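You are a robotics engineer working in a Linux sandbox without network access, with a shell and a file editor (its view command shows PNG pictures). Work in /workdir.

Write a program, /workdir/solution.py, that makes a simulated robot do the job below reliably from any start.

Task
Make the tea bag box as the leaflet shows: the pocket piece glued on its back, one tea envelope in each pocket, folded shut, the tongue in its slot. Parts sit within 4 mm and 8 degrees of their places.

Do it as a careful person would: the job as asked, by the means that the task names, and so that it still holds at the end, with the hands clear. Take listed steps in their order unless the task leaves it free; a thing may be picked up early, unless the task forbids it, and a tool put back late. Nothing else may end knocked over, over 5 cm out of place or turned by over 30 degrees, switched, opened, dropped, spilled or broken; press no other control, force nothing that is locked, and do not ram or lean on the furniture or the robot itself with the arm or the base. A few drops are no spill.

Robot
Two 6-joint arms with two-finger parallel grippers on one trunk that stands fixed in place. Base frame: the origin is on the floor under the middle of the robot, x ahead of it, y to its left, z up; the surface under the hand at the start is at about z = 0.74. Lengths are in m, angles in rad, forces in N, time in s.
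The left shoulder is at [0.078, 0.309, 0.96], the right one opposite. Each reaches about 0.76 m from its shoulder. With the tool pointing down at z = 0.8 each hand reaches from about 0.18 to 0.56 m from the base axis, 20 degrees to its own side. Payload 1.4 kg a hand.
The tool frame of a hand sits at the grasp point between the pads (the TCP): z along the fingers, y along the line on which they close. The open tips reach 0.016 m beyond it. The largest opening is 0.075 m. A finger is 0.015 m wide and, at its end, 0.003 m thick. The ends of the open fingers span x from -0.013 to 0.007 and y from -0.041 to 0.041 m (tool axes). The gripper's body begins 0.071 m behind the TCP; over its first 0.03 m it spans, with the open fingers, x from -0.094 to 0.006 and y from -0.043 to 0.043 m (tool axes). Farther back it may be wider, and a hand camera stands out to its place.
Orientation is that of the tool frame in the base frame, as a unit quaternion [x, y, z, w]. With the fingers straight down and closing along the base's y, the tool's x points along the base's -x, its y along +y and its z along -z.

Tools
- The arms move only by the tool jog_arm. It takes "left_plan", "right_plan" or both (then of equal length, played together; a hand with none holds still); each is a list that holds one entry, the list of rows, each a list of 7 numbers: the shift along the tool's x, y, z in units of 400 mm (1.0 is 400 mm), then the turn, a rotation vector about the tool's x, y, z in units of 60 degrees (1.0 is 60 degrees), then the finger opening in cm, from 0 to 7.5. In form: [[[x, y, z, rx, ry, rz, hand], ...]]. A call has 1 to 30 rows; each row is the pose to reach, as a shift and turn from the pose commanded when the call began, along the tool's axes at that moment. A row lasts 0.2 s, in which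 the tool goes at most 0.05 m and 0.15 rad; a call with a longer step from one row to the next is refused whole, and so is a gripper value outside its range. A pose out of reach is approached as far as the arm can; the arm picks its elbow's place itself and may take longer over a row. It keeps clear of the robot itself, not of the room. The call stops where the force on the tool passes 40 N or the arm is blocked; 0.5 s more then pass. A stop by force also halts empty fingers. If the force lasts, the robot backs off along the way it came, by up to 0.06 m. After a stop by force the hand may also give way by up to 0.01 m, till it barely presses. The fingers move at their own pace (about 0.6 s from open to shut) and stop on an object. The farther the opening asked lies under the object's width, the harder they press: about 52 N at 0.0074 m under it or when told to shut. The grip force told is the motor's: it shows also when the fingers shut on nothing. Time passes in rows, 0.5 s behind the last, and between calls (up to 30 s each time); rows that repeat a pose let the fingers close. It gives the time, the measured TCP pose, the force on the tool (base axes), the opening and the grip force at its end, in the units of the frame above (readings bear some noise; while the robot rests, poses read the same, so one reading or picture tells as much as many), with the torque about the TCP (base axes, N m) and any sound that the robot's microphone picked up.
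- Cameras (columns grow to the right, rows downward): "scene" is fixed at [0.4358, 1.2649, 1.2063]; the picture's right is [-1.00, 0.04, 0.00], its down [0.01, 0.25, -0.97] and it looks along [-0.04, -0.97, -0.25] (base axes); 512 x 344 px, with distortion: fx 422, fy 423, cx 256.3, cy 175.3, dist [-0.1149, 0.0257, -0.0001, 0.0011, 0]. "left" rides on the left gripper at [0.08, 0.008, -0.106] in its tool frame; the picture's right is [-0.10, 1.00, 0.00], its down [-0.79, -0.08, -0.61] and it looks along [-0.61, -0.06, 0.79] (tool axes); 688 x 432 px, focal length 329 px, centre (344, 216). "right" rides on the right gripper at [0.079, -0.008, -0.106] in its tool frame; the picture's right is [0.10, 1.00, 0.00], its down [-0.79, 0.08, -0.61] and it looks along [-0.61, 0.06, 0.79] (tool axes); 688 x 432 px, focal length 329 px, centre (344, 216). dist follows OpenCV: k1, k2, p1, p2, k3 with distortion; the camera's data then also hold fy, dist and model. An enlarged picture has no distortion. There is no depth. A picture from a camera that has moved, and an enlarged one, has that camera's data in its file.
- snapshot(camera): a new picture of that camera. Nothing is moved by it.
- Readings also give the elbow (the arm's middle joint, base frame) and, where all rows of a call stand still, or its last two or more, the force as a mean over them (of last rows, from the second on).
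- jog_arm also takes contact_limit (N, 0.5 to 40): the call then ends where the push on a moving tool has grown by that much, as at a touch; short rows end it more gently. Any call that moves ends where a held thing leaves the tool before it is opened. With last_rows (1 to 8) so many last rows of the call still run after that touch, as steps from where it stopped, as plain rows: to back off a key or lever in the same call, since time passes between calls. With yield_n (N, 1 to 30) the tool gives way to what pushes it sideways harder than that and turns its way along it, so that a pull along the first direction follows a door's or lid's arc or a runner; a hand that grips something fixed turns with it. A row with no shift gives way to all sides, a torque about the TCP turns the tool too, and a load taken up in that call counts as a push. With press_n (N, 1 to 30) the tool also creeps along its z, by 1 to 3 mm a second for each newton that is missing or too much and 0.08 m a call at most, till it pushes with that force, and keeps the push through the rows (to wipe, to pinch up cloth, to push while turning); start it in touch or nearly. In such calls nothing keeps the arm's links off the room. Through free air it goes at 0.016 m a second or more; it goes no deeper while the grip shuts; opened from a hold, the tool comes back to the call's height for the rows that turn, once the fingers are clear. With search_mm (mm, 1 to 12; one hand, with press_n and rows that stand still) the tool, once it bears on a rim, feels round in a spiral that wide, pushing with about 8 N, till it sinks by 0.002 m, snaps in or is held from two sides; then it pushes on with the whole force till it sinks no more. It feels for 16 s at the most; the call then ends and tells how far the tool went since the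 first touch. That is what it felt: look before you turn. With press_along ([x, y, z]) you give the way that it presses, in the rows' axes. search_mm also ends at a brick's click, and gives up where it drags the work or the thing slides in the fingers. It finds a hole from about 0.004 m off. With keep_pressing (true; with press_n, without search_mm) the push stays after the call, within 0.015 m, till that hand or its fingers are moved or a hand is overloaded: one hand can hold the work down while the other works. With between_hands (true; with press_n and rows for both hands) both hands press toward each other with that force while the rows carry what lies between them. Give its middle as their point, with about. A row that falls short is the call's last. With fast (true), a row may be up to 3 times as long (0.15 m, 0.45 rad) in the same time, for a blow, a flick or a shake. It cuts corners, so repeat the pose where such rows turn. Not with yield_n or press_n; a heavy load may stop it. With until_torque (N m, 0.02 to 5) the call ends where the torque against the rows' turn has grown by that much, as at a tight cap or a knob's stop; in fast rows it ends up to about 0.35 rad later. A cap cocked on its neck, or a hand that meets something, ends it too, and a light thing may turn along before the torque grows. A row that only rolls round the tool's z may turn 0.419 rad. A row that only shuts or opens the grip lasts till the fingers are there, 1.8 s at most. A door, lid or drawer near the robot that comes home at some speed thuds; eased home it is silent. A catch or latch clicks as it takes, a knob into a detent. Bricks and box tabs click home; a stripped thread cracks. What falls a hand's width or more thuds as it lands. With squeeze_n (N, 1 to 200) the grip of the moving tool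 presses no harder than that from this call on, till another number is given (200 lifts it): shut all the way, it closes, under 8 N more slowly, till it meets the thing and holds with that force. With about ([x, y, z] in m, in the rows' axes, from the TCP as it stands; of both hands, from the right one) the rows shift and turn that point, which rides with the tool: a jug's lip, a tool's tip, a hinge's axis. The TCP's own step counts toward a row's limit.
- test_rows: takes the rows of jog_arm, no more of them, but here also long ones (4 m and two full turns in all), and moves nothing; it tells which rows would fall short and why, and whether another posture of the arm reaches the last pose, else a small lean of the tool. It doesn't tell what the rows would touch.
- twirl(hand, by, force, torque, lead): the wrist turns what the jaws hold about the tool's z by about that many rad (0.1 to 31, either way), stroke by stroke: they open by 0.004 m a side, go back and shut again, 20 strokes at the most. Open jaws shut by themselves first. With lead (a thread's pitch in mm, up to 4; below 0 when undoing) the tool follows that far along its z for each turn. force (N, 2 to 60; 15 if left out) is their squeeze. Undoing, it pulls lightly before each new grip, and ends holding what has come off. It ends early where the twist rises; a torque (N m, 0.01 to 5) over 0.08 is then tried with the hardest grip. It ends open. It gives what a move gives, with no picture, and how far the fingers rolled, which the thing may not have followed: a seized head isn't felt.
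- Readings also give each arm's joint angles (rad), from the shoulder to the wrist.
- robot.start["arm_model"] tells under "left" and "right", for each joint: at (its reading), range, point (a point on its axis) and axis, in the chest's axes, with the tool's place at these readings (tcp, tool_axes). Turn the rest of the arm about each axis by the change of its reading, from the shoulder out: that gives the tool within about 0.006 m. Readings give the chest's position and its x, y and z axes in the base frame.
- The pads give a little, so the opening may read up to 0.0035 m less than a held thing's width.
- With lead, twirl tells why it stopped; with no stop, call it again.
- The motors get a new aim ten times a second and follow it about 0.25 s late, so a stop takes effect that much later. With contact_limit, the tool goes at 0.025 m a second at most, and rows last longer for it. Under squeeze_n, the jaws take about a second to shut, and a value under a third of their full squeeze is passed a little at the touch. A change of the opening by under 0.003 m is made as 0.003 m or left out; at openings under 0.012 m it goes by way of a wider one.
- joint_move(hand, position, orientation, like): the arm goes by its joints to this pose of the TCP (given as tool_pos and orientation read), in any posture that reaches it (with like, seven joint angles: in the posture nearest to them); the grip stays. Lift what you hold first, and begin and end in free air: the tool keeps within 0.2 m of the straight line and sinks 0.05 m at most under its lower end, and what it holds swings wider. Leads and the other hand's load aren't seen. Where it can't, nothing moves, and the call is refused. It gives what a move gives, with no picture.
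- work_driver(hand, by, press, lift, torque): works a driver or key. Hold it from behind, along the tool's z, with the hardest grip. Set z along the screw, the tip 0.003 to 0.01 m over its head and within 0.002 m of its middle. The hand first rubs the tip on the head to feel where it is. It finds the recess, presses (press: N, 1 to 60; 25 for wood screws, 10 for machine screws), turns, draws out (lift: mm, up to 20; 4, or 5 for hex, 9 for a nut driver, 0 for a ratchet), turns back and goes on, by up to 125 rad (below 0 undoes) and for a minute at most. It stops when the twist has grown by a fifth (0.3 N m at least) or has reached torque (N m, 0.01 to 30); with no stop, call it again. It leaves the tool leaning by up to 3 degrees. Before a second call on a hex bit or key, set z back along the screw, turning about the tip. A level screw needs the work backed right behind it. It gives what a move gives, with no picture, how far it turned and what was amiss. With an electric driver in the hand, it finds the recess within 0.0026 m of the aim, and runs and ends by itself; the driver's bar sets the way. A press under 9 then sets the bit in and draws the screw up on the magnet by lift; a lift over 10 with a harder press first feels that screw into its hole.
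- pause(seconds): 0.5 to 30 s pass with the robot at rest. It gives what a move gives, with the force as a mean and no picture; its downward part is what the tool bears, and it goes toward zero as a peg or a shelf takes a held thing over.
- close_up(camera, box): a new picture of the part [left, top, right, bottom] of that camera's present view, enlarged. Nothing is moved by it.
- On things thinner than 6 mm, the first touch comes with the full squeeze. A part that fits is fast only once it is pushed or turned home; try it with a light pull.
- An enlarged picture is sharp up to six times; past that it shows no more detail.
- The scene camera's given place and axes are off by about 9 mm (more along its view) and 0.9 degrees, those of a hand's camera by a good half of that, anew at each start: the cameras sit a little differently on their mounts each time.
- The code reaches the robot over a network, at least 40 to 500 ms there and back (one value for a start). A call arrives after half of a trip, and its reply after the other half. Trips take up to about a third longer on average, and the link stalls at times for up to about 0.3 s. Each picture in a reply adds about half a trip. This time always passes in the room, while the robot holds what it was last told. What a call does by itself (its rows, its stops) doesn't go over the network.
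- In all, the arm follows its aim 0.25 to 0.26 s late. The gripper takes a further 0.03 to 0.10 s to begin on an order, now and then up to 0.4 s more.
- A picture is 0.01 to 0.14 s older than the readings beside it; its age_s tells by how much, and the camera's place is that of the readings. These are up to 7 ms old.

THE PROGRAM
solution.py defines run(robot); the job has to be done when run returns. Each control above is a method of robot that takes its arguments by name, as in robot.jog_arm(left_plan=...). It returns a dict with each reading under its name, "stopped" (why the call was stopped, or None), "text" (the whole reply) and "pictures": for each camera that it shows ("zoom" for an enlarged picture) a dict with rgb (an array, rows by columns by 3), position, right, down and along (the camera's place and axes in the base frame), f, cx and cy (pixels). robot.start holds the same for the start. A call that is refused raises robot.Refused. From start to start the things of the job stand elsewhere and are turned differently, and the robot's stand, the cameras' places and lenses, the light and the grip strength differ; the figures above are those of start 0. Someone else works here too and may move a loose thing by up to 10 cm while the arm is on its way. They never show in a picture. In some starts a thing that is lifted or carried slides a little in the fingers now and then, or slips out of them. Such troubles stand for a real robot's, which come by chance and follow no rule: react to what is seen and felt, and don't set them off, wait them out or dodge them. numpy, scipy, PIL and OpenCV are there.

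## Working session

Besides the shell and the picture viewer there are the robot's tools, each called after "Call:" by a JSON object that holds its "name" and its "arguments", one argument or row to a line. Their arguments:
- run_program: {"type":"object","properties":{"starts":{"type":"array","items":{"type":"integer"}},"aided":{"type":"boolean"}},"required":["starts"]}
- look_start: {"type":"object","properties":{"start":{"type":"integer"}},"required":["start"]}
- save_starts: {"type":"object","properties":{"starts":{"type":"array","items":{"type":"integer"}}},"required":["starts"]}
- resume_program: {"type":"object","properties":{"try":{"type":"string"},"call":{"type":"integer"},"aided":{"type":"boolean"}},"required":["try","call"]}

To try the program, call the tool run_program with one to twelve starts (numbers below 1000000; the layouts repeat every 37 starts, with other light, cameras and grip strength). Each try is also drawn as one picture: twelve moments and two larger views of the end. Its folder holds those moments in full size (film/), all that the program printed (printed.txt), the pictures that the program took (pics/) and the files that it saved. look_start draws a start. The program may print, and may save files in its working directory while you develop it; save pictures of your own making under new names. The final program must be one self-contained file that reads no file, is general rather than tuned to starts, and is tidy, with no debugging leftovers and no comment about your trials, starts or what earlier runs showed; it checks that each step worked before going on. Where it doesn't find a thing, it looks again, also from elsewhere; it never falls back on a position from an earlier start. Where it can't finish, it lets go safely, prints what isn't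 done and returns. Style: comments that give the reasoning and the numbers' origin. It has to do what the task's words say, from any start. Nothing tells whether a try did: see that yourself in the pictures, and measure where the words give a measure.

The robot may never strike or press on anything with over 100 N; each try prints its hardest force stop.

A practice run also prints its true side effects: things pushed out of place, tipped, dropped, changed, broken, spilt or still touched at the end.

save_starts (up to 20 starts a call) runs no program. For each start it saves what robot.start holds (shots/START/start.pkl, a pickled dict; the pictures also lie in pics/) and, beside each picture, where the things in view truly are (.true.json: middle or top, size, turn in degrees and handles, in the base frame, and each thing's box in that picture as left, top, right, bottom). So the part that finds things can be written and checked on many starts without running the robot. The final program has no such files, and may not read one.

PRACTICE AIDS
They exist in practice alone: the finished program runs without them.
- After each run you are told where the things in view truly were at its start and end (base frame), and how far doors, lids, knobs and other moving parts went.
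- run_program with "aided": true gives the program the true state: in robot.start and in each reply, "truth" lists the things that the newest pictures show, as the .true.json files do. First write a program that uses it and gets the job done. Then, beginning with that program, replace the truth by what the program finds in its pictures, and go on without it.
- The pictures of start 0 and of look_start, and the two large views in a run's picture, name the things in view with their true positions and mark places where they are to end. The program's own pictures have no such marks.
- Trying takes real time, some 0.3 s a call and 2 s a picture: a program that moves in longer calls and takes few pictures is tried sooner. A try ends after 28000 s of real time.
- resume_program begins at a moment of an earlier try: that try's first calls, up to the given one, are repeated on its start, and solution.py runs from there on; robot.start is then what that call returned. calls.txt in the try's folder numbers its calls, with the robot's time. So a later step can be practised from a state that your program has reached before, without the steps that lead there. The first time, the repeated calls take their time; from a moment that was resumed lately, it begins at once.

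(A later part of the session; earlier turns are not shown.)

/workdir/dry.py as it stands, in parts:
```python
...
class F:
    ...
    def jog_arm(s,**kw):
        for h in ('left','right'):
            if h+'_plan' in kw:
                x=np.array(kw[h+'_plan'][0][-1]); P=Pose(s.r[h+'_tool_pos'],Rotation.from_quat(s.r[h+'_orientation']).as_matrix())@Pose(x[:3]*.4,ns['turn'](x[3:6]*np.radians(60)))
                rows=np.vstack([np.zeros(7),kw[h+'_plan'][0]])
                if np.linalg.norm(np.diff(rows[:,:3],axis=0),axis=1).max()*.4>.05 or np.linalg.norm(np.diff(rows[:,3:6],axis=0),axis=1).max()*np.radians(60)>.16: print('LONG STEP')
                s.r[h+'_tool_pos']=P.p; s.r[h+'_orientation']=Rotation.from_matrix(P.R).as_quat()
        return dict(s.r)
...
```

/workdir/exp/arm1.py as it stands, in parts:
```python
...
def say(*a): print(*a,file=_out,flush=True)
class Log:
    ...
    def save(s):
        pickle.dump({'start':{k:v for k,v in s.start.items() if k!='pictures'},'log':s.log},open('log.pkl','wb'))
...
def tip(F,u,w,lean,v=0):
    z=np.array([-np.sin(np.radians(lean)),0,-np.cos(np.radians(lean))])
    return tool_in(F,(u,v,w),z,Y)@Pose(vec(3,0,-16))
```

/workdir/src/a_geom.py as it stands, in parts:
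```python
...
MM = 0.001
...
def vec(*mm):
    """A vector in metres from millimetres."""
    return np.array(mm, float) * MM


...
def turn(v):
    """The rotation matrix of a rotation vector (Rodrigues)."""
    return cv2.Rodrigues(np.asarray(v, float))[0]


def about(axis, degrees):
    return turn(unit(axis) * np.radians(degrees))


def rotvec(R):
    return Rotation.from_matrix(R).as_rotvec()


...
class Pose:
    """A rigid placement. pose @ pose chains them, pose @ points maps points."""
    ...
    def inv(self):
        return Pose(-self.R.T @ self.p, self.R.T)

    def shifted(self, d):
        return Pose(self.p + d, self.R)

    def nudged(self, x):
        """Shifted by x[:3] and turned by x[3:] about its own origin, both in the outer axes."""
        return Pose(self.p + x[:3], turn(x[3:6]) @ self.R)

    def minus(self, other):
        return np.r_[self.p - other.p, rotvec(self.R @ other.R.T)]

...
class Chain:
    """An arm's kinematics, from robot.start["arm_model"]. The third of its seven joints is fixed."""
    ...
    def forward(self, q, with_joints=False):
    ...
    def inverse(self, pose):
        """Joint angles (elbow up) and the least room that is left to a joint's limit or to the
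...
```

View /tmp/m.png

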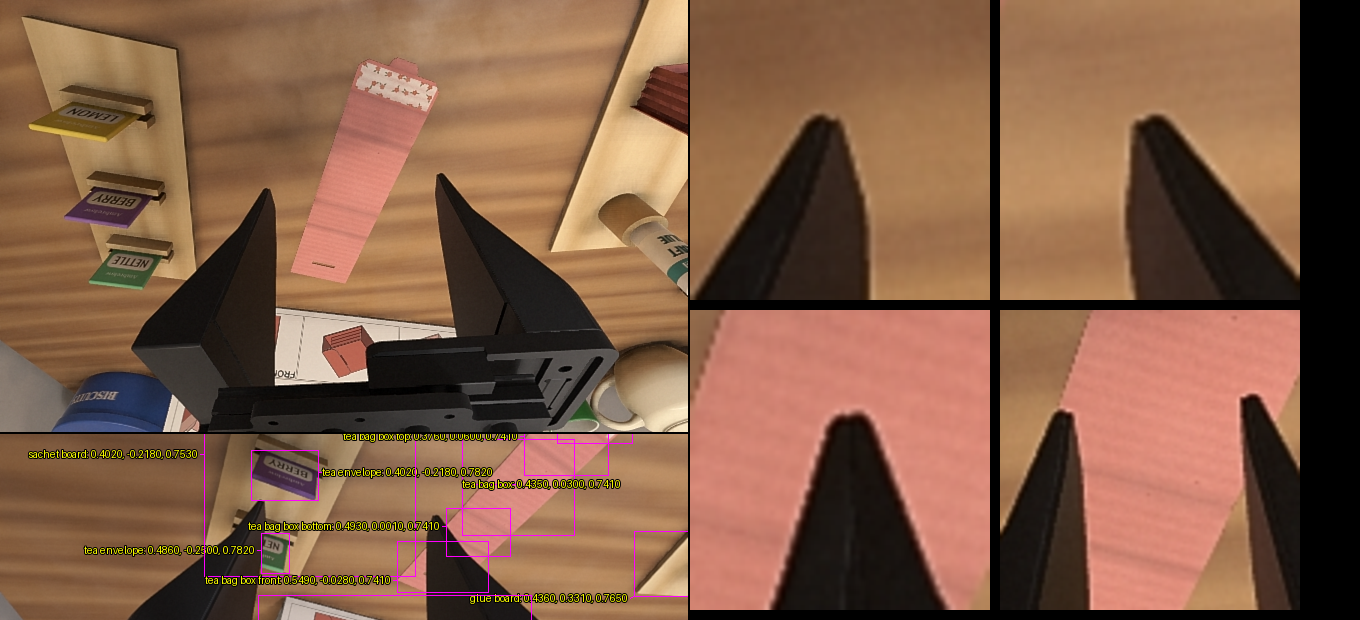

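```bash
cd /workdir; python3 - <<'EOF'
import json
d=json.load(open('shots/0/pics/000_scene.true.json')); d=d['things'] if isinstance(d,dict) else d
for t in d:
    if t['name'] in('pleated pocket piece','craft glue','tea envelope','sachet board','tea bag box','tea bag box tongue'): print(t)
from PIL import Image
M=Image.new('RGB',(1360,432))
M.paste(Image.open('runs/012_start0/pics/013_left.png'),(0,0)); M.paste(Image.open('runs/005_start0/pics/009_zoom.png').resize((672,422)),(688,0)); M.save('/tmp/m.png')
EOF
cat t8.py | head -30
```

```text
{'name': 'tea bag box', 'centre': [0.435, 0.03, 0.741], 'size': [0.08, 0.092, 0.002], 'yaw': 63.0, 'tilt': 0, 'foot_top_z': [0.74, 0.741], 'box': [223, 209, 260, 222]}
{'name': 'pleated pocket piece', 'centre': [0.379, 0.334, 0.792], 'size': [0.078, 0.089, 0.036], 'yaw': -93.0, 'tilt': 90, 'foot_top_z': [0.748, 0.837], 'box': [259, 217, 275, 264]}
{'name': 'tea envelope', 'centre': [0.486, -0.25, 0.782], 'size': [0.056, 0.068, 0.005], 'yaw': -110.0, 'tilt': 90, 'foot_top_z': [0.748, 0.816], 'box': [224, 168, 230, 189]}
{'name': 'tea envelope', 'centre': [0.318, -0.187, 0.782], 'size': [0.056, 0.068, 0.005], 'yaw': -110.0, 'tilt': 90, 'foot_top_z': [0.748, 0.816], 'box': [271, 172, 276, 194]}
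{'name': 'tea envelope', 'centre': [0.402, -0.218, 0.782], 'size': [0.056, 0.068, 0.005], 'yaw': -110.0, 'tilt': 90, 'foot_top_z': [0.748, 0.816], 'box': [247, 170, 253, 187]}
{'name': 'sachet board', 'centre': [0.402, -0.218, 0.753], 'size': [0.12, 0.3, 0.026], 'yaw': -110.0, 'tilt': 0, 'foot_top_z': [0.74, 0.766], 'box': [207, 181, 294, 200]}
{'name': 'craft glue', 'centre': [0.521, 0.326, 0.814], 'size': [0.03, 0.03, 0.108], 'yaw': -93.0, 'tilt': 0, 'foot_top_z': [0.76, 0.868], 'box': [200, 208, 214, 243]}
{'name': 'tea bag box tongue', 'centre': [0.327, 0.084, 0.741], 'moves': 'turns', 'axis': [0.45, 0.89, 0.0], 'pivot': [0.331, 0.082, 0.741], 'now': 0.0, 'shut_open': [90.0, 0.0]}
exec(open('src/a_geom.py').read())
from vis0 import cam,proj
np.set_printoptions(precision=2,suppress=True,linewidth=170)
A=cam('runs/005_start0/pics/017_zoom.png');B=cam('runs/005_start0/pics/020_zoom.png')
names='wall_top vin vout div_top d1 d2 d3 pitch w0 vbot vdiv t1 t3'.split()
g0=np.array([-32,32,36,-6,10,19,28,4.4,1.,33,32,-8,4])
def model(g):
    wt,vin,vout,dt,d1,d2,d3,pt,w0,vb,vd,t1,t3=g; o={}
    for s,n in((1,'L'),(-1,'R')):
        o['b'+n]=(-44.5,39*s,1)
        for i in range(9): o['z%d'%i+n]=(wt,s*(vout if i%2 else vin),w0+pt*i)
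        for i,d in enumerate((d1,d2,d3)): o['d%d'%i+n]=((t1,dt,t3)[i],s*vd,d)
        o['f'+n]=(44,s*vb,36)
    return o
oa={'bL':(95,99),'bR':(519,67),'d0L':(160,194),'d0R':(460,169),'d1L':(163,244),'d1R':(462,219),'d2L':(167,294),'d2R':(464,266),'fL':(178,358),'fR':(456,332)}
for i,p in enumerate([(146,121),(130,141),(147,165),(131,189),(148,212),(132,236),(149,260),(132,285),(149,309)]): oa['z%dL'%i]=p
for i,p in enumerate([(470,97),(488,115),(476,139),(494,160),(481,182),(501,205),(486,228),(507,252),(497,277)]): oa['z%dR'%i]=p
ob={'bL':(160,68),'bR':(451,46),'z0L':(194,112),'z1L':(182,123),'z7L':(176,187),'z8L':(186,196),'z0R':(424,93),'z1R':(435,100),'z7R':(453,161),'z8R':(444,174),'d0L':(205,192),'d0R':(426,173),'d1L':(206,230),'d1R':(431,211),'d2L':(208,271),'d2R':(436,250),'fL':(218,388),'fR':(445,366)}
a=about(Z,-3)@X; R=np.array([-Z,np.cross(-a,-Z),-a]).T; print(R)
P0=Pose(np.array([0.379,0.334,0.7925])+a*0.018,R)
if (P0@vec(0,39,0))[1]<0.334: sg=-1
else: sg=1
def f(x):
    m=model(x[12:]); r=[]
    for c,o,d in((A,oa,x[:6]),(B,ob,x[6:12])):
        P=P0.nudged(d)
        for k,p in o.items(): r+=list(proj(c,P@(np.array(m[k])*[1,sg,1]*MM))-(np.array([687,431])-p))
    return np.array(r)
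r=least_squares(f,np.r_[np.zeros(12),g0],x_scale=[.001]*12+[1]*13,loss='soft_l1')
print(dict(zip(names,r.x[12:].round(2))),np.abs(r.fun).mean(),r.x[:3]*1000,np.degrees(r.x[3:6]))
```

View /tmp/m.png

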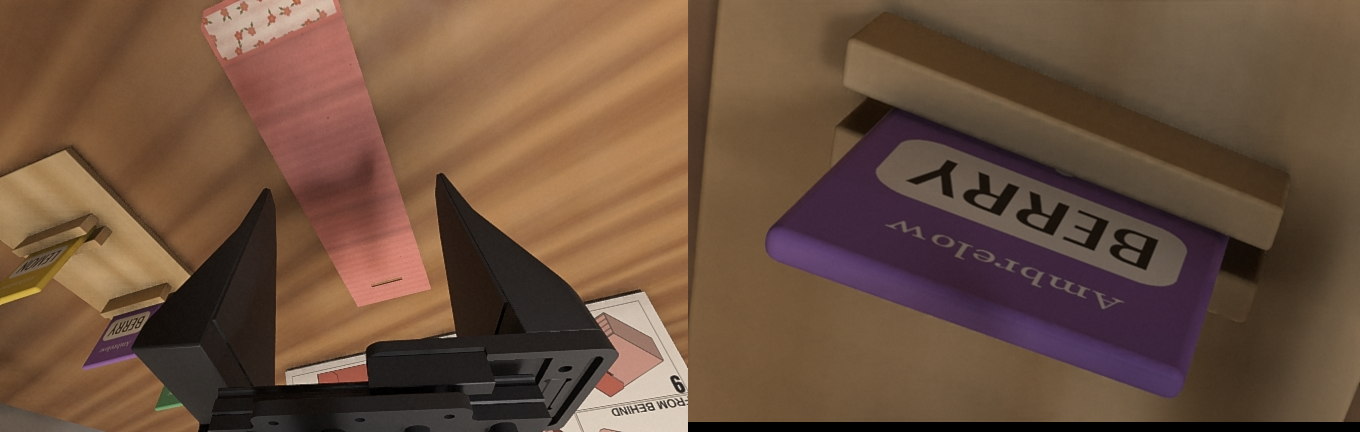

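```bash
cd /workdir; cat > src/b_shapes.py <<'EOF'


# ------------------------------------------------------------------------------------------------
# The things of the job. All sizes are in mm, measured on the parts with the hand cameras.
#
# The box's frame lies on the inside of the back panel, in its middle: u (x) runs along the blank
# toward the front panel, v (y) across it, w (z) up. The pocket piece has the same frame when it is
# in its place. An envelope's frame is in its middle, with x toward the edge that goes in first.
# ------------------------------------------------------------------------------------------------
TABLE = 0.74
CARD = 1.5
LEDGES = ((-7.5, 0.8), (-7.5, 10.1), (-1.5, 19.0))    # u where each pocket's floor begins, w of it
MOUTHS = (-7.5, -1.5, 4.7)                            # u where each pocket's roof begins
ORDER = ("green", "yellow", "purple")                 # the leaflet's steps 3 to 5, lowest pocket first


class Shape:
    """A thing as a set of flat faces; points are in metres."""

    def __init__(self, faces):
        self.points = np.concatenate(faces) * MM
        self.faces = np.split(np.arange(len(self.points)), np.cumsum([len(f) for f in faces])[:-1])
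        self.edges = np.concatenate([np.c_[f, np.roll(f, -1)] for f in self.faces])


def prism(outline, low, high):
    """The faces of a plane outline drawn up from one height to another."""
    a, b = (np.c_[outline, np.full(len(outline), h)] for h in (low, high))
    return [a, b] + [np.array([a[i - 1], a[i], b[i], b[i - 1]]) for i in range(len(a))]


def oblong(u0, u1, v):
    return np.array([(u0, -v), (u1, -v), (u1, v), (u0, v)], float)


def piece_faces():
    """A plate, two pleated side walls, the end wall and three dividers with stepped mouths."""
    faces = prism(oblong(-44.5, 44.5, 39), 0, 0.8)
    pleats = [(34.5 if i % 2 else 31.5, 1.2 + 4.35 * i) for i in range(9)]
    for side in (1, -1):
        for (v0, w0), (v1, w1) in zip(pleats, pleats[1:]):
            faces.append([(-29.4, side * v0, w0), (44, side * v0, w0), (44, side * v1, w1), (-29.4, side * v1, w1)])
    faces.append([(44.3, -33, 0.8), (44.3, 33, 0.8), (44.3, 33, 36), (44.3, -33, 36)])
    return faces + [np.c_[oblong(u, 44, 32), np.full(4, w)] for u, w in zip(MOUTHS, (9.7, 18.6, 27.4))]


def round_faces(profile, sides=20):
    """A turned body from its (radius, height) profile."""
    ring = np.array([(np.cos(a), np.sin(a)) for a in np.arange(sides) * 2 * np.pi / sides])
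    rings = [np.c_[ring * r, np.full(sides, h)] for r, h in profile]
    return [rings[0], rings[-1]] + [np.array([a[i - 1], a[i], b[i], b[i - 1]])
                                    for a, b in zip(rings, rings[1:]) for i in range(sides)]


# The blank's creases: u of each and the way (+u or -u) in which its wing runs on.
BOTTOM, FRONT, TOP, FLAP, TONGUE = range(5)
CREASES = ((46, 1), (84, 1), (-46, -1), (-86, -1), (-116, -1))
FRONT_END, TONGUE_END, SLOT = 173, -124, 145.5
FLAT, SHUT = np.zeros(5), np.full(5, 90.0)
PANELS = (oblong(-46, 46, 40), oblong(46, 84, 40), oblong(84, FRONT_END, 40), oblong(-86, -46, 40),
          np.array([(-86, -40), (-86, 40), (-110, 40), (-116, 34), (-116, -34), (-110, -40)], float),
          np.array([(-116, -13.5), (-116, 13.5), (-121, 13.5), (-124, 10.5), (-124, -10.5), (-121, -13.5)]))


def panel_frames(angles):
    """For the back and the panel behind each crease: where a point of the flat blank goes to."""
    frames = [Pose()]
    for k, ((u, way), angle) in enumerate(zip(CREASES, angles)):
        axis, R = vec(u, 0, -CARD / 2), about(Y, -way * angle)
        frames.append(frames[0 if k in (BOTTOM, TOP) else -1] @ Pose(axis - R @ axis, R))
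    return frames


class Box(Shape):
    """The blank, with or without the pocket piece; folded() gives its points at some angles."""

    def __init__(self, with_piece):
        parts = [prism(panel, -CARD, 0) for panel in PANELS]
        if with_piece:
            parts[0] += piece_faces()
        super().__init__(sum(parts, []))
        self.panel = np.concatenate([np.full(sum(map(len, part)), k) for k, part in enumerate(parts)])

    def folded(self, angles):
        points = self.points.copy()
        for k, frame in enumerate(panel_frames(angles)):
            points[self.panel == k] = frame @ self.points[self.panel == k]
        return points


BLANK, BOX = Box(False), Box(True)
PIECE = Shape(piece_faces())
# An envelope is 68 x 56 x 5 with rounded edges: two slabs stand for the rounding.
ENVELOPE = Shape(prism(oblong(-34, 34, 28), -1, 1) + prism(oblong(-33, 33, 27), -2.5, 2.5))
BOARD = Shape(prism(oblong(-150, 150, 60), 0, 8))
# The bottle's frame is at its nozzle; the holder hides all under 30 mm.
BOTTLE = Shape(round_faces([(15, 32), (15, 102), (13, 106), (9, 108)]))


def finger_points(side, opening):
    """Corners of a finger in the tool's frame: a plate that thickens and widens away from its tip."""
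    return np.array([(x, side * (opening / MM / 2 + y), z) for x, z, thick in
                     ((7, 16, 3), (-13, 16, 3), (7, -24, 13), (7, -56, 24), (-94, -56, 24))
                     for y in (0, thick)]) * MM


HAND_BODY = np.array([(x, y, z) for x in (-94, 10) for y in (-50, 50) for z in (-54, -101)]) * MM
# The corner of each fingertip that the hand's camera sees topmost, from the finger's inner face.
APEX = vec(5.0, 0.9, 16.0)
EOF
cat > src/c_eyes.py <<'EOF'


# ------------------------------------------------------------------------------------------------
# Seeing. Each thing is told from the table by a ratio of colours, which shadows and exposure leave
# alone, and is located by fitting its model's outline to the edges of that ratio.
# ------------------------------------------------------------------------------------------------
# For each colour: the weights of log R, G and B, and how far above the table's value a thing lies.
TINTS = {"card": ((1, -2, 1), 0.28), "green": ((-1, 1, 0), 0.35), "yellow": ((0, 1, -1), 0.35),
         "purple": ((0, -1, 1), 0.65), "white": ((-1, 0, 1), 0.40), "board": ((-1, 1, 0), 0.08)}


class View:
    """A hand camera's picture with the joint readings and the finger opening that go with it."""

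    def __init__(self, arm, picture):
        self.arm, self.q, self.opening = arm, arm.joints_in(picture), arm.width
        self.rgb = np.asarray(picture["rgb"])
        # Pixel centres are whole numbers here; the camera's data count from the picture's corner.
        self.f, self.centre = picture["f"], np.array([picture["cx"], picture["cy"]]) - 0.5
        self.logs = np.log(cv2.GaussianBlur(self.rgb.astype(np.float32), (0, 0), 0.7) + 8)
        self.tints = {}
        self.hidden = np.zeros(self.rgb.shape[:2], np.uint8)
        for part in (finger_points(1, self.opening), finger_points(-1, self.opening), HAND_BODY):
            self.hide(part, arm.mount())
        self.hidden = cv2.dilate(self.hidden, np.ones((5, 5), np.uint8))

    @property
    def camera(self):
        return self.arm.camera(self.q)

    def hide(self, points, camera=None):
        """Leave out what lies behind the convex body with these corners."""
        camera = camera or self.camera
        points = points[(camera.inv() @ points)[:, 2] > 0.005]
        if len(points) > 2:
            corners = np.clip(self.pixels(points, camera), -3000, 3000).astype(np.int32)
            cv2.fillConvexPoly(self.hidden, cv2.convexHull(corners), 1)

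    def pixels(self, points, camera=None):
        d = (camera or self.camera).inv() @ points
        return self.centre + self.f * d[..., :2] / np.maximum(d[..., 2:], 0.002)

    def rays(self, pixels):
        d = (np.asarray(pixels, float) - self.centre) / self.f
        return np.concatenate([d, np.ones_like(d[..., :1])], -1) @ self.camera.R.T

    def on_level(self, pixels, z):
        """Where the lines of sight through these pixels meet a height."""
        rays, eye = self.rays(pixels), self.camera.p
        return eye + rays * (z - eye[2]) / np.minimum(rays[..., 2:], -0.02)

    def tint(self, colour):
        """The colour's ratio, 0 on the table and 1 at the threshold for a thing of that colour."""
        if colour not in self.tints:
            weights, threshold = TINTS[colour]
            # The table is the commonest of the things that are warm in colour but not red.
            logs = self.logs[::4, ::4][self.hidden[::4, ::4] == 0]
            wood = logs[(logs @ (1, 0, -1) > 0.45) & (logs @ (1, -2, 1) < 0.15) & (logs @ (1, -1, 0) > 0.2)]
            table = np.median((wood if len(wood) > 300 else logs) @ weights)
            self.tints[colour] = (self.logs @ np.float32(weights) - table) / threshold
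        return self.tints[colour]

    def mask(self, colour):
        found = (self.tint(colour) > 1) & (self.hidden == 0) & (self.rgb.max(2) > 25)
        if colour == "card":
            found &= self.logs @ np.float32((1, 0, -1)) > 0.25      # the purple envelope is not card
        elif colour == "purple":
            found &= self.tint("card") > 1.5
        elif colour == "green":
            found &= self.logs @ np.float32((-1, 2, -1)) > 0.25
        elif colour == "white":
            found &= self.rgb.max(2) > 70
        return found.astype(np.uint8)

    def silhouette(self, shape, points, camera=None, scale=1.0):
        corners = (np.clip(self.pixels(points, camera), -3000, 3000) + 0.5) * scale - 0.5
        corners = np.round(corners * 16).astype(np.int32)
        image = np.zeros([round(n * scale) for n in self.hidden.shape], np.uint8)
        for face in shape.faces:
            cv2.fillConvexPoly(image, corners[face], 1, cv2.LINE_8, 4)
        return image

    def outline(self, shape, points, camera):
        """Samples of the model's outline, every 3 px: the edges' ends, the share of the way between
        them, the pixels and the outward normals."""
        ends = shape.edges[np.all((camera.inv() @ points)[shape.edges, 2] > 0.02, axis=1)]
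        a, b = self.pixels(points, camera)[ends].transpose(1, 0, 2)
        length = np.linalg.norm(b - a, axis=1)
        counts = np.clip(np.round(length / 3), 0, 300).astype(int)
        which = np.repeat(np.arange(len(ends)), counts)
        share = (np.arange(len(which)) - np.repeat(np.cumsum(counts) - counts, counts) + 0.5) / counts[which]
        ends, normals = ends[which], (b - a)[which, ::-1] * (1, -1) / length[which, None]
        pixels = self.pixels(along(points, ends, share), camera)
        keep = sample(self.hidden, pixels, 1) == 0
        ends, share, pixels, normals = ends[keep], share[keep], pixels[keep], normals[keep]
        # Drawn three times as large, the silhouette tells to half a pixel which edges bound it.
        drawn = self.silhouette(shape, points, camera, 3.0)
        left, right = (sample(drawn, (pixels + s * normals + 0.5) * 3 - 0.5, 1) for s in (0.5, -0.5))
        keep = np.nonzero(left != right)[0]
        keep = keep[np.unique(np.round(pixels[keep] / 2.5), axis=0, return_index=True)[1]]
        return ends[keep], share[keep], pixels[keep], normals[keep] * np.where(left[keep] > 0, -1, 1)[:, None]

    def edges(self, colour, pixels, normals, reach):
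        """How far along each normal the colour falls off most steeply; nan where it doesn't."""
        steps = np.arange(-reach - 3, reach + 3.1, 0.5)
        line = pixels[:, None] + steps[:, None] * normals[:, None]
        profile = map_coordinates(self.tint(colour), [line[..., 1], line[..., 0]], order=1, mode="nearest")
        fall = -gaussian_filter1d(np.minimum(profile, 2.2), 1.6, axis=1, order=1) * 2
        fall[cv2.dilate(sample(self.hidden, line, 1), np.ones((1, 7), np.uint8)) > 0] = 0
        best = 6 + np.argmax((fall * (1 - 0.5 * (steps / (reach + 3)) ** 2))[:, 6:-6], axis=1)
        a, b, c = (fall[np.arange(len(best)), best + k] for k in (-1, 0, 1))
        offset = steps[best] + np.clip(0.25 * (a - c) / np.minimum(a - 2 * b + c, -1e-9), -0.5, 0.5)
        return np.where((b > 0.15) & (a > 0) & (c > 0), offset, np.nan)

    def fingertips(self):
        """The pixels of the two fingers' apexes (left one first), or None: they are the topmost
        points of the dark fingers, within 22 px of where the camera's given place puts them."""
        red = cv2.resize(self.rgb[..., 0].astype(np.float32), None, fx=4, fy=4, interpolation=cv2.INTER_CUBIC)
        red, tips = cv2.GaussianBlur(red, (0, 0), 2), []
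        for side in (-1, 1):
            guess = self.pixels(apex(side, self.opening), self.arm.mount())
            x0, y0 = np.round(4 * (guess - (34, 34))).astype(int)
            patch = red[y0:y0 + 4 * 80, x0:x0 + 4 * 68]
            dark, light = np.percentile(patch, 2), np.median(patch[:80])
            if light < 1.8 * dark:
                return None
            for _ in range(2):
                _, labels, stats, _ = cv2.connectedComponentsWithStats((patch < (dark + light) / 2).astype(np.uint8))
                rooted = [k for k in np.unique(labels[-1]) if k]
                if not rooted:
                    return None
                rows, columns = np.nonzero(labels == max(rooted, key=lambda k: stats[k, cv2.CC_STAT_AREA]))
                top, middle = rows.min(), columns[rows < rows.min() + 6].mean()
                if top < 16:
                    return None
                # The second pass puts the threshold halfway to what is right beside the tip.
                light = np.median(patch[top - 16:top - 8, max(int(middle) - 8, 0):int(middle) + 8])
            tips.append((np.array([x0 + middle, y0 + top - 0.5]) + 0.5) / 4 - 0.5)
        return np.array(tips)


def apex(side, opening):
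    return APEX * (1, side, 1) + Y * side * opening / 2


def along(points, ends, share):
    return points[ends[:, 0]] * (1 - share[:, None]) + points[ends[:, 1]] * share[:, None]


def sample(image, pixels, outside):
    """The image at the nearest pixels."""
    x, y = np.round(pixels).astype(int).T
    inside = (x >= 0) & (y >= 0) & (x < image.shape[1]) & (y < image.shape[0])
    values = np.where(inside, image[np.clip(y, 0, image.shape[0] - 1), np.clip(x, 0, image.shape[1] - 1)], outside)
    return np.ascontiguousarray(values.T.astype(image.dtype))


def fit(sights, spread, reaches, extra=None, x=None):
    """Fit parameters x (zero at first, with these standard deviations) to outlines in pictures.
    sights lists (view, shape, colour, place), where place(x) gives the shape's points and the
    camera. Edges are sought within each reach (px) in turn. extra(x) may add more residuals.
    Returns x and, for each sight, the share of its outline that has an edge within 1.5 px."""
    spread = np.asarray(spread, float)
    x = np.zeros(len(spread)) if x is None else x
    for reach in reaches:
        matches, totals = [], []
        for view, shape, colour, place in sights:
            ends, share, pixels, normals = view.outline(shape, *place(x))
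            offset = view.edges(colour, pixels, normals, reach) if len(ends) else np.zeros(0)
            ok = np.isfinite(offset)
            matches.append((ends[ok], share[ok], pixels[ok] + normals[ok] * offset[ok, None], normals[ok]))
            totals.append(len(ends))

        def misses(x):
            result = []
            for (view, _, _, place), (ends, share, found, normals) in zip(sights, matches):
                points, camera = place(x)
                result.append(np.sum((view.pixels(along(points, ends, share), camera) - found) * normals, 1))
            return result

        def residuals(x):
            return np.concatenate(misses(x) + [x / spread] + ([extra(x)] if extra else []))

        count, r = sum(len(m[0]) for m in matches), residuals(x)
        slopes = np.array([(residuals(x + step) - r) * 100 for step in np.diag(spread / 100)]).T
        # Least squares on the linear model, reweighted so that stray edges lose their say.
        change, weights = np.zeros(len(x)), np.ones(len(r))
        for scale in np.geomspace(reach, max(0.5, reach / 8), 6):
            weights[:count] = 1 / np.sqrt(1 + ((r + slopes @ change)[:count] / scale) ** 2) / max(1, reach / 4)
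            change = np.linalg.lstsq(slopes * weights[:, None], -r * weights, rcond=None)[0]
        x = x + change * spread
    return x, np.array([np.sum(np.abs(m) < 1.5) / max(total, 25) for m, total in zip(misses(x), totals)])


FINE, ROUGH = (5, 3, 2), (18, 12, 8, 5, 3, 2)
# What is left open for a thing on the table: the arm's own error in height and tilt is small.
ON_TABLE = (0.02, 0.02, 0.0008, 0.005, 0.005, 0.3)


def locate(views, shape, colour, pose, spread=ON_TABLE, reaches=ROUGH):
    """The pose of a rigid thing near the given one, and the share of its outline that fits."""
    sights = [(v, shape, colour, lambda x, camera=v.camera: (pose.nudged(x) @ shape.points, camera)) for v in views]
    x, shares = fit(sights, spread, reaches)
    return pose.nudged(x), shares.max()


def search(view, shape, colour, stances, points=None, turns=range(0, 360, 15)):
    """Candidates [(overlap, pose)], best first, for a thing that may be anywhere within reach, in
    one of the stances (poses at the right height) and turned in any way. Each blob of the colour is
    compared with the model's silhouette, in a picture of a quarter the size."""
    points = shape.points if points is None else points
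    camera, scale = view.camera, 0.25
    mask, hidden = (cv2.resize(m.astype(np.float32), None, fx=scale, fy=scale, interpolation=cv2.INTER_AREA) > 0.4
                    for m in (view.mask(colour), view.hidden))
    count, labels, stats, _ = cv2.connectedComponentsWithStats(
        cv2.morphologyEx(mask.astype(np.uint8), cv2.MORPH_CLOSE, np.ones((3, 3), np.uint8)))
    middle, found = (points.min(0) + points.max(0)) / 2, []

    def centre_of(region, z):
        rows, columns = np.nonzero(region)
        return view.on_level((np.array([columns.mean(), rows.mean()]) + 0.5) / scale - 0.5, z)

    for k in sorted(range(1, count), key=lambda k: -stats[k, cv2.CC_STAT_AREA])[:6]:
        blob = np.zeros(mask.shape, np.uint8)       # filled, since labels and glue make holes in it
        cv2.drawContours(blob, cv2.findContours((labels == k).astype(np.uint8), cv2.RETR_EXTERNAL,
                                                cv2.CHAIN_APPROX_SIMPLE)[0], -1, 1, -1)
        blob = (blob > 0) & ~hidden
        for stance in stances if blob.sum() > 12 else []:
            z = (stance @ middle)[2]
            target = centre_of(blob, z)
            if not (0.1 < target[0] < 0.75 and abs(target[1]) < 0.6):
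                continue
            for angle in turns:
                pose = Pose(R=about(Z, angle)) @ stance
                pose = pose.shifted(target - pose @ middle)
                for last in (False, False, True):
                    drawn = (view.silhouette(shape, pose @ points, camera, scale) > 0) & ~hidden
                    if not drawn.any():
                        break
                    if last:
                        found.append((np.sum(drawn & (mask | blob)) / np.sum(drawn | blob), pose))
                    else:
                        pose = pose.shifted(target - centre_of(drawn, z))
    return sorted(found, key=lambda entry: -entry[0])
EOF
cat > src/d_arm.py <<'EOF'


# ------------------------------------------------------------------------------------------------
# The arms. The readings come from the motors, so the true pose is modelled: an offset in each
# joint, some give in the joints that bear the arm's weight, and a shift and turn of the camera on
# its mount. Job.calibrate finds these numbers; all poses outside this class are true poses.
# ------------------------------------------------------------------------------------------------
class Trouble(Exception):
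    """A step has not worked, or cannot be done as things stand."""


ERROR_SPREAD = np.r_[[0.04] * 6, [0.05] * 3, [0.005] * 3, [0.008] * 3]      # rad, rad/m, m, rad
# Balls (x, y, z, radius in mm, tool frame) that cover the hand's body, its motor and its camera.
HAND_BALLS = np.array([(x, y, -82, 27) for x in (-70, -44, -16) for y in (-26, 26)]
                      + [(-44, 0, z, 36) for z in (-115, -145, -175)]
                      + [(80, 0, -106, 25), (50, 0, -116, 14), (20, 0, -124, 14)]) * MM


class Arm:
    def __init__(self, robot, hand):
        self.robot, self.hand, self.chain = robot, hand, Chain(robot.start, hand)
        self.error = np.zeros(len(ERROR_SPREAD))
        self.note(robot.start)
        self.given_mount = self.chain.forward(self.q).inv() @ self.camera_in(robot.start["pictures"][hand])
        self.command = self.q           # the joint angles of the pose last commanded
        self.trim = np.zeros(6)         # what has to be commanded on top to arrive, in the joints
        self.goal = self.pose
        self.opening = 7.5 if self.width > 0.07 else 100 * self.width       # as commanded, cm
        self.load = np.zeros((0, 3))    # points of the held thing, in the tool's frame

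    def note(self, reply):
        read = Pose(reply[self.hand + "_tool_pos"], Rotation.from_quat(reply[self.hand + "_orientation"]).as_matrix())
        self.q = self.chain.inverse(read)[0]
        self.width, self.squeeze = reply[self.hand + "_width"], reply[self.hand + "_gripper_force"]
        self.force = np.array(reply[self.hand + "_force"])

    @staticmethod
    def camera_in(picture):
        u, _, vt = np.linalg.svd(np.array([picture["right"], picture["down"], picture["along"]]).T)
        return Pose(picture["position"], u @ vt)

    def joints_in(self, picture):
        return self.chain.inverse(self.camera_in(picture) @ self.given_mount.inv())[0]

    def offsets(self, q, error):
        """True minus read joint angles. The give grows with the hand's lever about each joint."""
        _, points, axes = self.chain.forward(q, True)
        levers = np.cross(points[5] - points[1:4], axes[1:4])[:, 2]
        return error[:6] + np.r_[0, error[6:9] * (levers - (0.28, 0.22, 0)), 0, 0]

    def tool(self, q, error=None):
        return self.chain.forward(q + self.offsets(q, self.error if error is None else error))

    def mount(self, error=None):
        return self.given_mount.nudged((self.error if error is None else error)[9:])

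    def camera(self, q, error=None):
        return self.tool(q, error) @ self.mount(error)

    @property
    def pose(self):
        return self.tool(self.q)

    def joints_for(self, pose):
        """The readings at which the tool truly has this pose."""
        q, room = self.chain.inverse(pose)
        if room < -0.03:
            raise Trouble(f"the {self.hand} hand cannot reach {pose}")
        return q - self.offsets(q, self.error)

    def room(self, pose):
        """How far (rad) the pose is from the end of the arm's range, whichever way it is read."""
        q, room = self.chain.inverse(pose)
        q = q - self.error[:6]
        return min(room, np.min(q - self.chain.limits[:, 0]), np.min(self.chain.limits[:, 1] - q))

    def balls(self, q, opening=None, fingers=True):
        """Balls (x, y, z, radius) that cover the hand and the forearm at these joint angles."""
        tool, points, _ = self.chain.forward(q + self.error[:6], True)
        local = [HAND_BALLS]
        if fingers:
            half = (self.width if opening is None else opening) / MM / 2
            local += [np.array([(x, side * (half + r * 0.8), z, r) for side in (1, -1) for x, z, r in (
                (-3, 11, 4), (-3, -5, 8), (-22, -8, 8), (-5, -30, 12), (-42, -30, 12), (-5, -50, 14), (-75, -52, 14))]) * MM,
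                np.c_[self.load, np.zeros(len(self.load))]]
        local = np.concatenate(local)
        links = [(*points[4], 0.042), (*points[3], 0.045)] + [
            (*(points[3] + (points[2] - points[3]) * s), 0.036) for s in (0.25, 0.5, 0.75, 1)]
        return np.r_[np.c_[tool @ local[:, :3], local[:, 3]], links]

    def play(self, path, **options):
        """Command these joint angles, one a row. False if the call was stopped."""
        for first in range(0, len(path), 30):
            origin, part = self.chain.forward(self.command).inv(), path[first:first + 30]
            steps = [origin @ self.chain.forward(q) for q in part]
            rows = [[*map(float, step.p / 0.4), *map(float, rotvec(step.R) / np.radians(60)), float(self.opening)]
                    for step in steps]
            reply = self.robot.jog_arm(**{self.hand + "_plan": [rows]}, **options)
            self.note(reply)
            if reply["stopped"]:
                self.command, self.goal = self.q, self.pose
                return False
            self.command = part[-1]
        return True

    def through(self, joints, step=0.03, **options):
        """Pass through these joint readings, in rows of at most step and 0.12 rad (the limit is 0.15)."""
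        path, low, high = [self.command], self.chain.limits[:, 0] + 0.005, self.chain.limits[:, 1] - 0.005
        for q in joints:
            a, b = path[-1], np.clip(q + self.trim, low, high)
            poses = [self.chain.forward(a + (b - a) * s) for s in np.linspace(0, 1, 6)]
            moves = np.array([n.minus(p) for p, n in zip(poses, poses[1:])]) * 5
            rows = int(max(np.linalg.norm(moves[:, :3], axis=1).max() / step,
                           np.linalg.norm(moves[:, 3:], axis=1).max() / 0.12)) + 1
            path += [a + (b - a) * (i + 1) / rows for i in range(rows)]
        self.goal = self.tool(joints[-1])
        return self.play(path[1:], **options)

    def go(self, *poses, step=0.02, **options):
        """Straight lines from the last goal through these poses. False if the call was stopped."""
        joints, at = [], self.goal
        for pose in poses:
            d = pose.minus(at)
            count = int(max(np.linalg.norm(d[:3]) / step, np.linalg.norm(d[3:]) / 0.1) * 1.05) + 1
            joints += [self.joints_for(at.nudged(d * (i + 1) / count)) for i in range(count)]
            at = pose
        done = self.through(joints, step * 1.5, **options)
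        if done:
            self.goal = poses[-1]
        return done

    def settle(self, within=0.0005, tries=5):
        """The joints' friction leaves the tool off its goal: add what is missing to the command."""
        goal = self.goal
        for _ in range(tries):
            miss = goal.minus(self.pose)
            if np.linalg.norm(miss[:3]) < within and np.linalg.norm(miss[3:]) < within * 20:
                break
            self.trim = np.clip(self.trim + 0.8 * (self.joints_for(goal) - self.q), -0.08, 0.08)
            if not self.go(goal):
                break

    def fingers(self, cm, **options):
        """Set the opening and wait until the fingers have stopped."""
        self.opening = cm
        for _ in range(8):
            before = self.width
            self.play([self.command] * 2, **options)
            if abs(self.width - cm / 100) < 0.0012 or (abs(self.width - before) < 0.0003 and self.squeeze > 1.5):
                break

    def look(self):
        """A picture, taken with the arm at rest."""
        return View(self, self.robot.snapshot(camera=self.hand)["pictures"][self.hand])
EOF
cat > dev0.py <<'EOF'
# offline helpers: loads src, fake arm from saved starts
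import pickle,json,glob,sys,os
for f in sorted(glob.glob('/workdir/src/[a-y]_*.py')): exec(open(f).read(),globals())
np.set_printoptions(precision=2,suppress=True,linewidth=170)
class Fake:
    def __init__(s,st): s.start=st
def truth(s):
    T={}
    for f in glob.glob(f'/workdir/shots/{s}/pics/*.true.json'):
        d=json.load(open(f)); d=d['things'] if isinstance(d,dict) else d
        for t in d: T[t['name']+str(np.round(t['centre'][0],2)) if 'envelope' in t['name'] else t['name']]=t
    return T
def pic(f):
    c=json.load(open(f[:-4]+'.json')); c['rgb']=cv2.imread(f)[...,::-1].copy(); return c
def draw(view,shape,points,img=None,col=(0,255,255)):
    img=view.rgb.copy() if img is None else img
    for p in view.outline(shape,points,view.camera)[2]: cv2.circle(img,tuple(np.round(p).astype(int)),0,col,-1)
    return img
def show(imgs,cols=2,scale=1):
    imgs=[cv2.resize(i,None,fx=scale,fy=scale,interpolation=cv2.INTER_AREA if scale<1 else cv2.INTER_CUBIC) for i in imgs]
    while len(imgs)%cols: imgs.append(imgs[0]*0)
    cv2.imwrite('/tmp/m.png',np.vstack([np.hstack(imgs[i:i+cols]) for i in range(0,len(imgs),cols)])[...,::-1])
EOF
cat > t10.py <<'EOF'
exec(open('dev0.py').read())
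ims=[]; M=[]
for s in list(range(20))+list(range(37,43)):
    st=pickle.load(open(f'shots/{s}/start.pkl','rb'))
    for h in('left','right'):
        A=Arm(Fake(st),h); v=View(A,st['pictures'][h]); t=v.fingertips()
        g=np.array([v.pixels(apex(k,v.opening),A.mount()) for k in(-1,1)])
        if t is None: print(s,h,'none'); continue
        M.append(np.r_[(t-g).mean(0),np.linalg.norm(t[1]-t[0])-np.linalg.norm(g[1]-g[0]),A.given_mount.p*1000*(1,1 if h=='left' else -1,1)])
        if s in(0,3,9,11,14,18) and h=='right' or s in(4,9) and h=='left':
            im=v.rgb.copy(); im[v.hidden>0]=im[v.hidden>0]//2+np.uint8([0,0,60])
            for c,col in(('card',(255,0,0)),('green',(0,255,0)),('yellow',(255,255,0)),('purple',(255,0,255)),('white',(255,255,255))): im[v.mask(c)>0]=col
            for p in t: cv2.circle(im,tuple(np.round(p).astype(int)),3,(0,255,255),-1)
            ims.append(im)
M=np.array(M); print(M.mean(0),M.std(0),np.abs(M).max(0)); show(ims,4,0.5)
EOF
python3 t10.py
```

```text
4 right none
9 left none
10 right none
13 right none
14 right none
15 right none
16 left none
16 right none
40 right none
[  -0.63    0.67    5.58   79.43    7.95 -106.58] [8.22 6.89 8.82 0.78 0.7  0.2 ] [ 18.04  14.71  28.87  80.72   9.21 107.14]
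```

View /tmp/m.png

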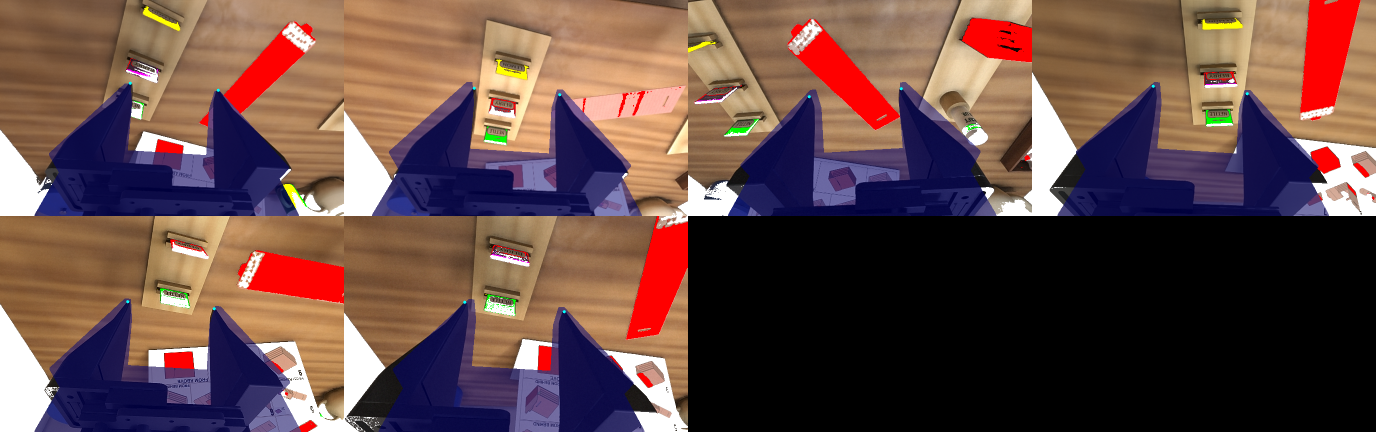

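```bash
cd /workdir; cat > t11.py <<'EOF'
exec(open('dev0.py').read())
D={}
for s in list(range(20))+list(range(37,43)):
    st=pickle.load(open(f'shots/{s}/start.pkl','rb')); T=truth(s)
    env=sorted([t for k,t in T.items() if 'envelope' in k],key=lambda t:t['centre'][0])
    for h in('left','right'):
        A=Arm(Fake(st),h); v=View(A,st['pictures'][h]); ab=v.logs@np.array([[1,-1,0],[0,-1,1]]).T
        L=ab[v.hidden==0]; w=L[(L[:,0]-L[:,1]>0.45)&(L.sum(1)<0.15)&(L[:,0]>0.2)]; wood=np.median(w,0); D.setdefault('wood',[]).append(np.r_[wood,0])
        D.setdefault('woodhi',[]).append(np.r_[np.percentile(w-wood,98,axis=0),np.percentile(w.sum(1)-wood.sum(),98)])
        def take(name,p,r,key,q):
            c=v.pixels(np.array(p)); x,y=np.round(c).astype(int)
            if not(r<x<688-r and r<y<432-r) or v.hidden[y-r:y+r,x-r:x+r].any() or (v.camera.inv()@np.array(p))[2]<0.05: return
            P=ab[y-r:y+r,x-r:x+r].reshape(-1,2)-wood; k=P@key; m=np.median(P[k>=np.percentile(k,q)],0); D.setdefault(name,[]).append(np.r_[m,m.sum()])
        if 'tea bag box' in T: take('card',T['tea bag box']['centre'],10,(1,1),0)
        if 'pleated pocket piece' in T: take('piece',T['pleated pocket piece']['centre'],12,(1,1),30)
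        if 'craft glue' in T: take('white',np.array(T['craft glue']['centre'])+[0,0,.045],14,(-1,1),70)
        if len(env)==3:
            for t,n,key in zip(env,('yellow','purple','green'),((0,-1),(0,1),(-1,0))): take(n,np.array(t['centre'])+[0,0,.025],22,key,90)
            take('board',(np.array(env[0]['centre'])+env[1]['centre'])/2-[0.01,0,.034],8,(-1,0),30)
for k,a in D.items():
    a=np.array(a); print(k,len(a),'min',a.min(0),'p10',np.percentile(a,10,axis=0),'med',np.median(a,0),'p90',np.percentile(a,90,axis=0),'max',a.max(0))
EOF
python3 t11.py
```

```text
wood 52 min [ 0.23 -0.43  0.  ] p10 [ 0.25 -0.38  0.  ] med [ 0.28 -0.34  0.  ] p90 [ 0.3 -0.3  0. ] max [ 0.33 -0.29  0.  ]
woodhi 52 min [0.05 0.06 0.06] p10 [0.06 0.08 0.07] med [0.12 0.1  0.1 ] p90 [0.17 0.12 0.16] max [0.19 0.14 0.19]
card 45 min [-0.01 -0.04 -0.03] p10 [0.09 0.2  0.32] med [0.14 0.23 0.37] p90 [0.17 0.24 0.39] max [0.2  0.25 0.4 ]
yellow 29 min [-0.09 -0.73 -0.71] p10 [-0.08 -0.71 -0.7 ] med [-0.04 -0.61 -0.63] p90 [ 0.02 -0.46 -0.53] max [ 0.04 -0.04 -0.02]
purple 28 min [ 0.01 -0.01  0.05] p10 [0.05 0.62 0.77] med [0.08 0.71 0.8 ] p90 [0.15 0.75 0.84] max [0.18 0.77 0.86]
board 39 min [-0.13 -0.4  -0.53] p10 [-0.13 -0.15 -0.22] med [-0.1   0.02 -0.08] p90 [-0.07  0.06 -0.05] max [ 0.02  0.07 -0.  ]
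piece 20 min [-0.13  0.04 -0.03] p10 [0.31 0.08 0.47] med [0.41 0.16 0.57] p90 [0.59 0.26 0.77] max [0.64 0.27 0.81]
white 9 min [-0.36  0.03 -0.11] p10 [-0.3   0.17 -0.01] med [-0.27  0.33  0.05] p90 [-0.16  0.36  0.09] max [-0.01  0.38  0.09]
green 21 min [-0.64 -0.15 -0.72] p10 [-0.61 -0.13 -0.71] med [-0.59 -0.09 -0.68] p90 [-0.53 -0.05 -0.62] max [-0.01 -0.02 -0.02]
```

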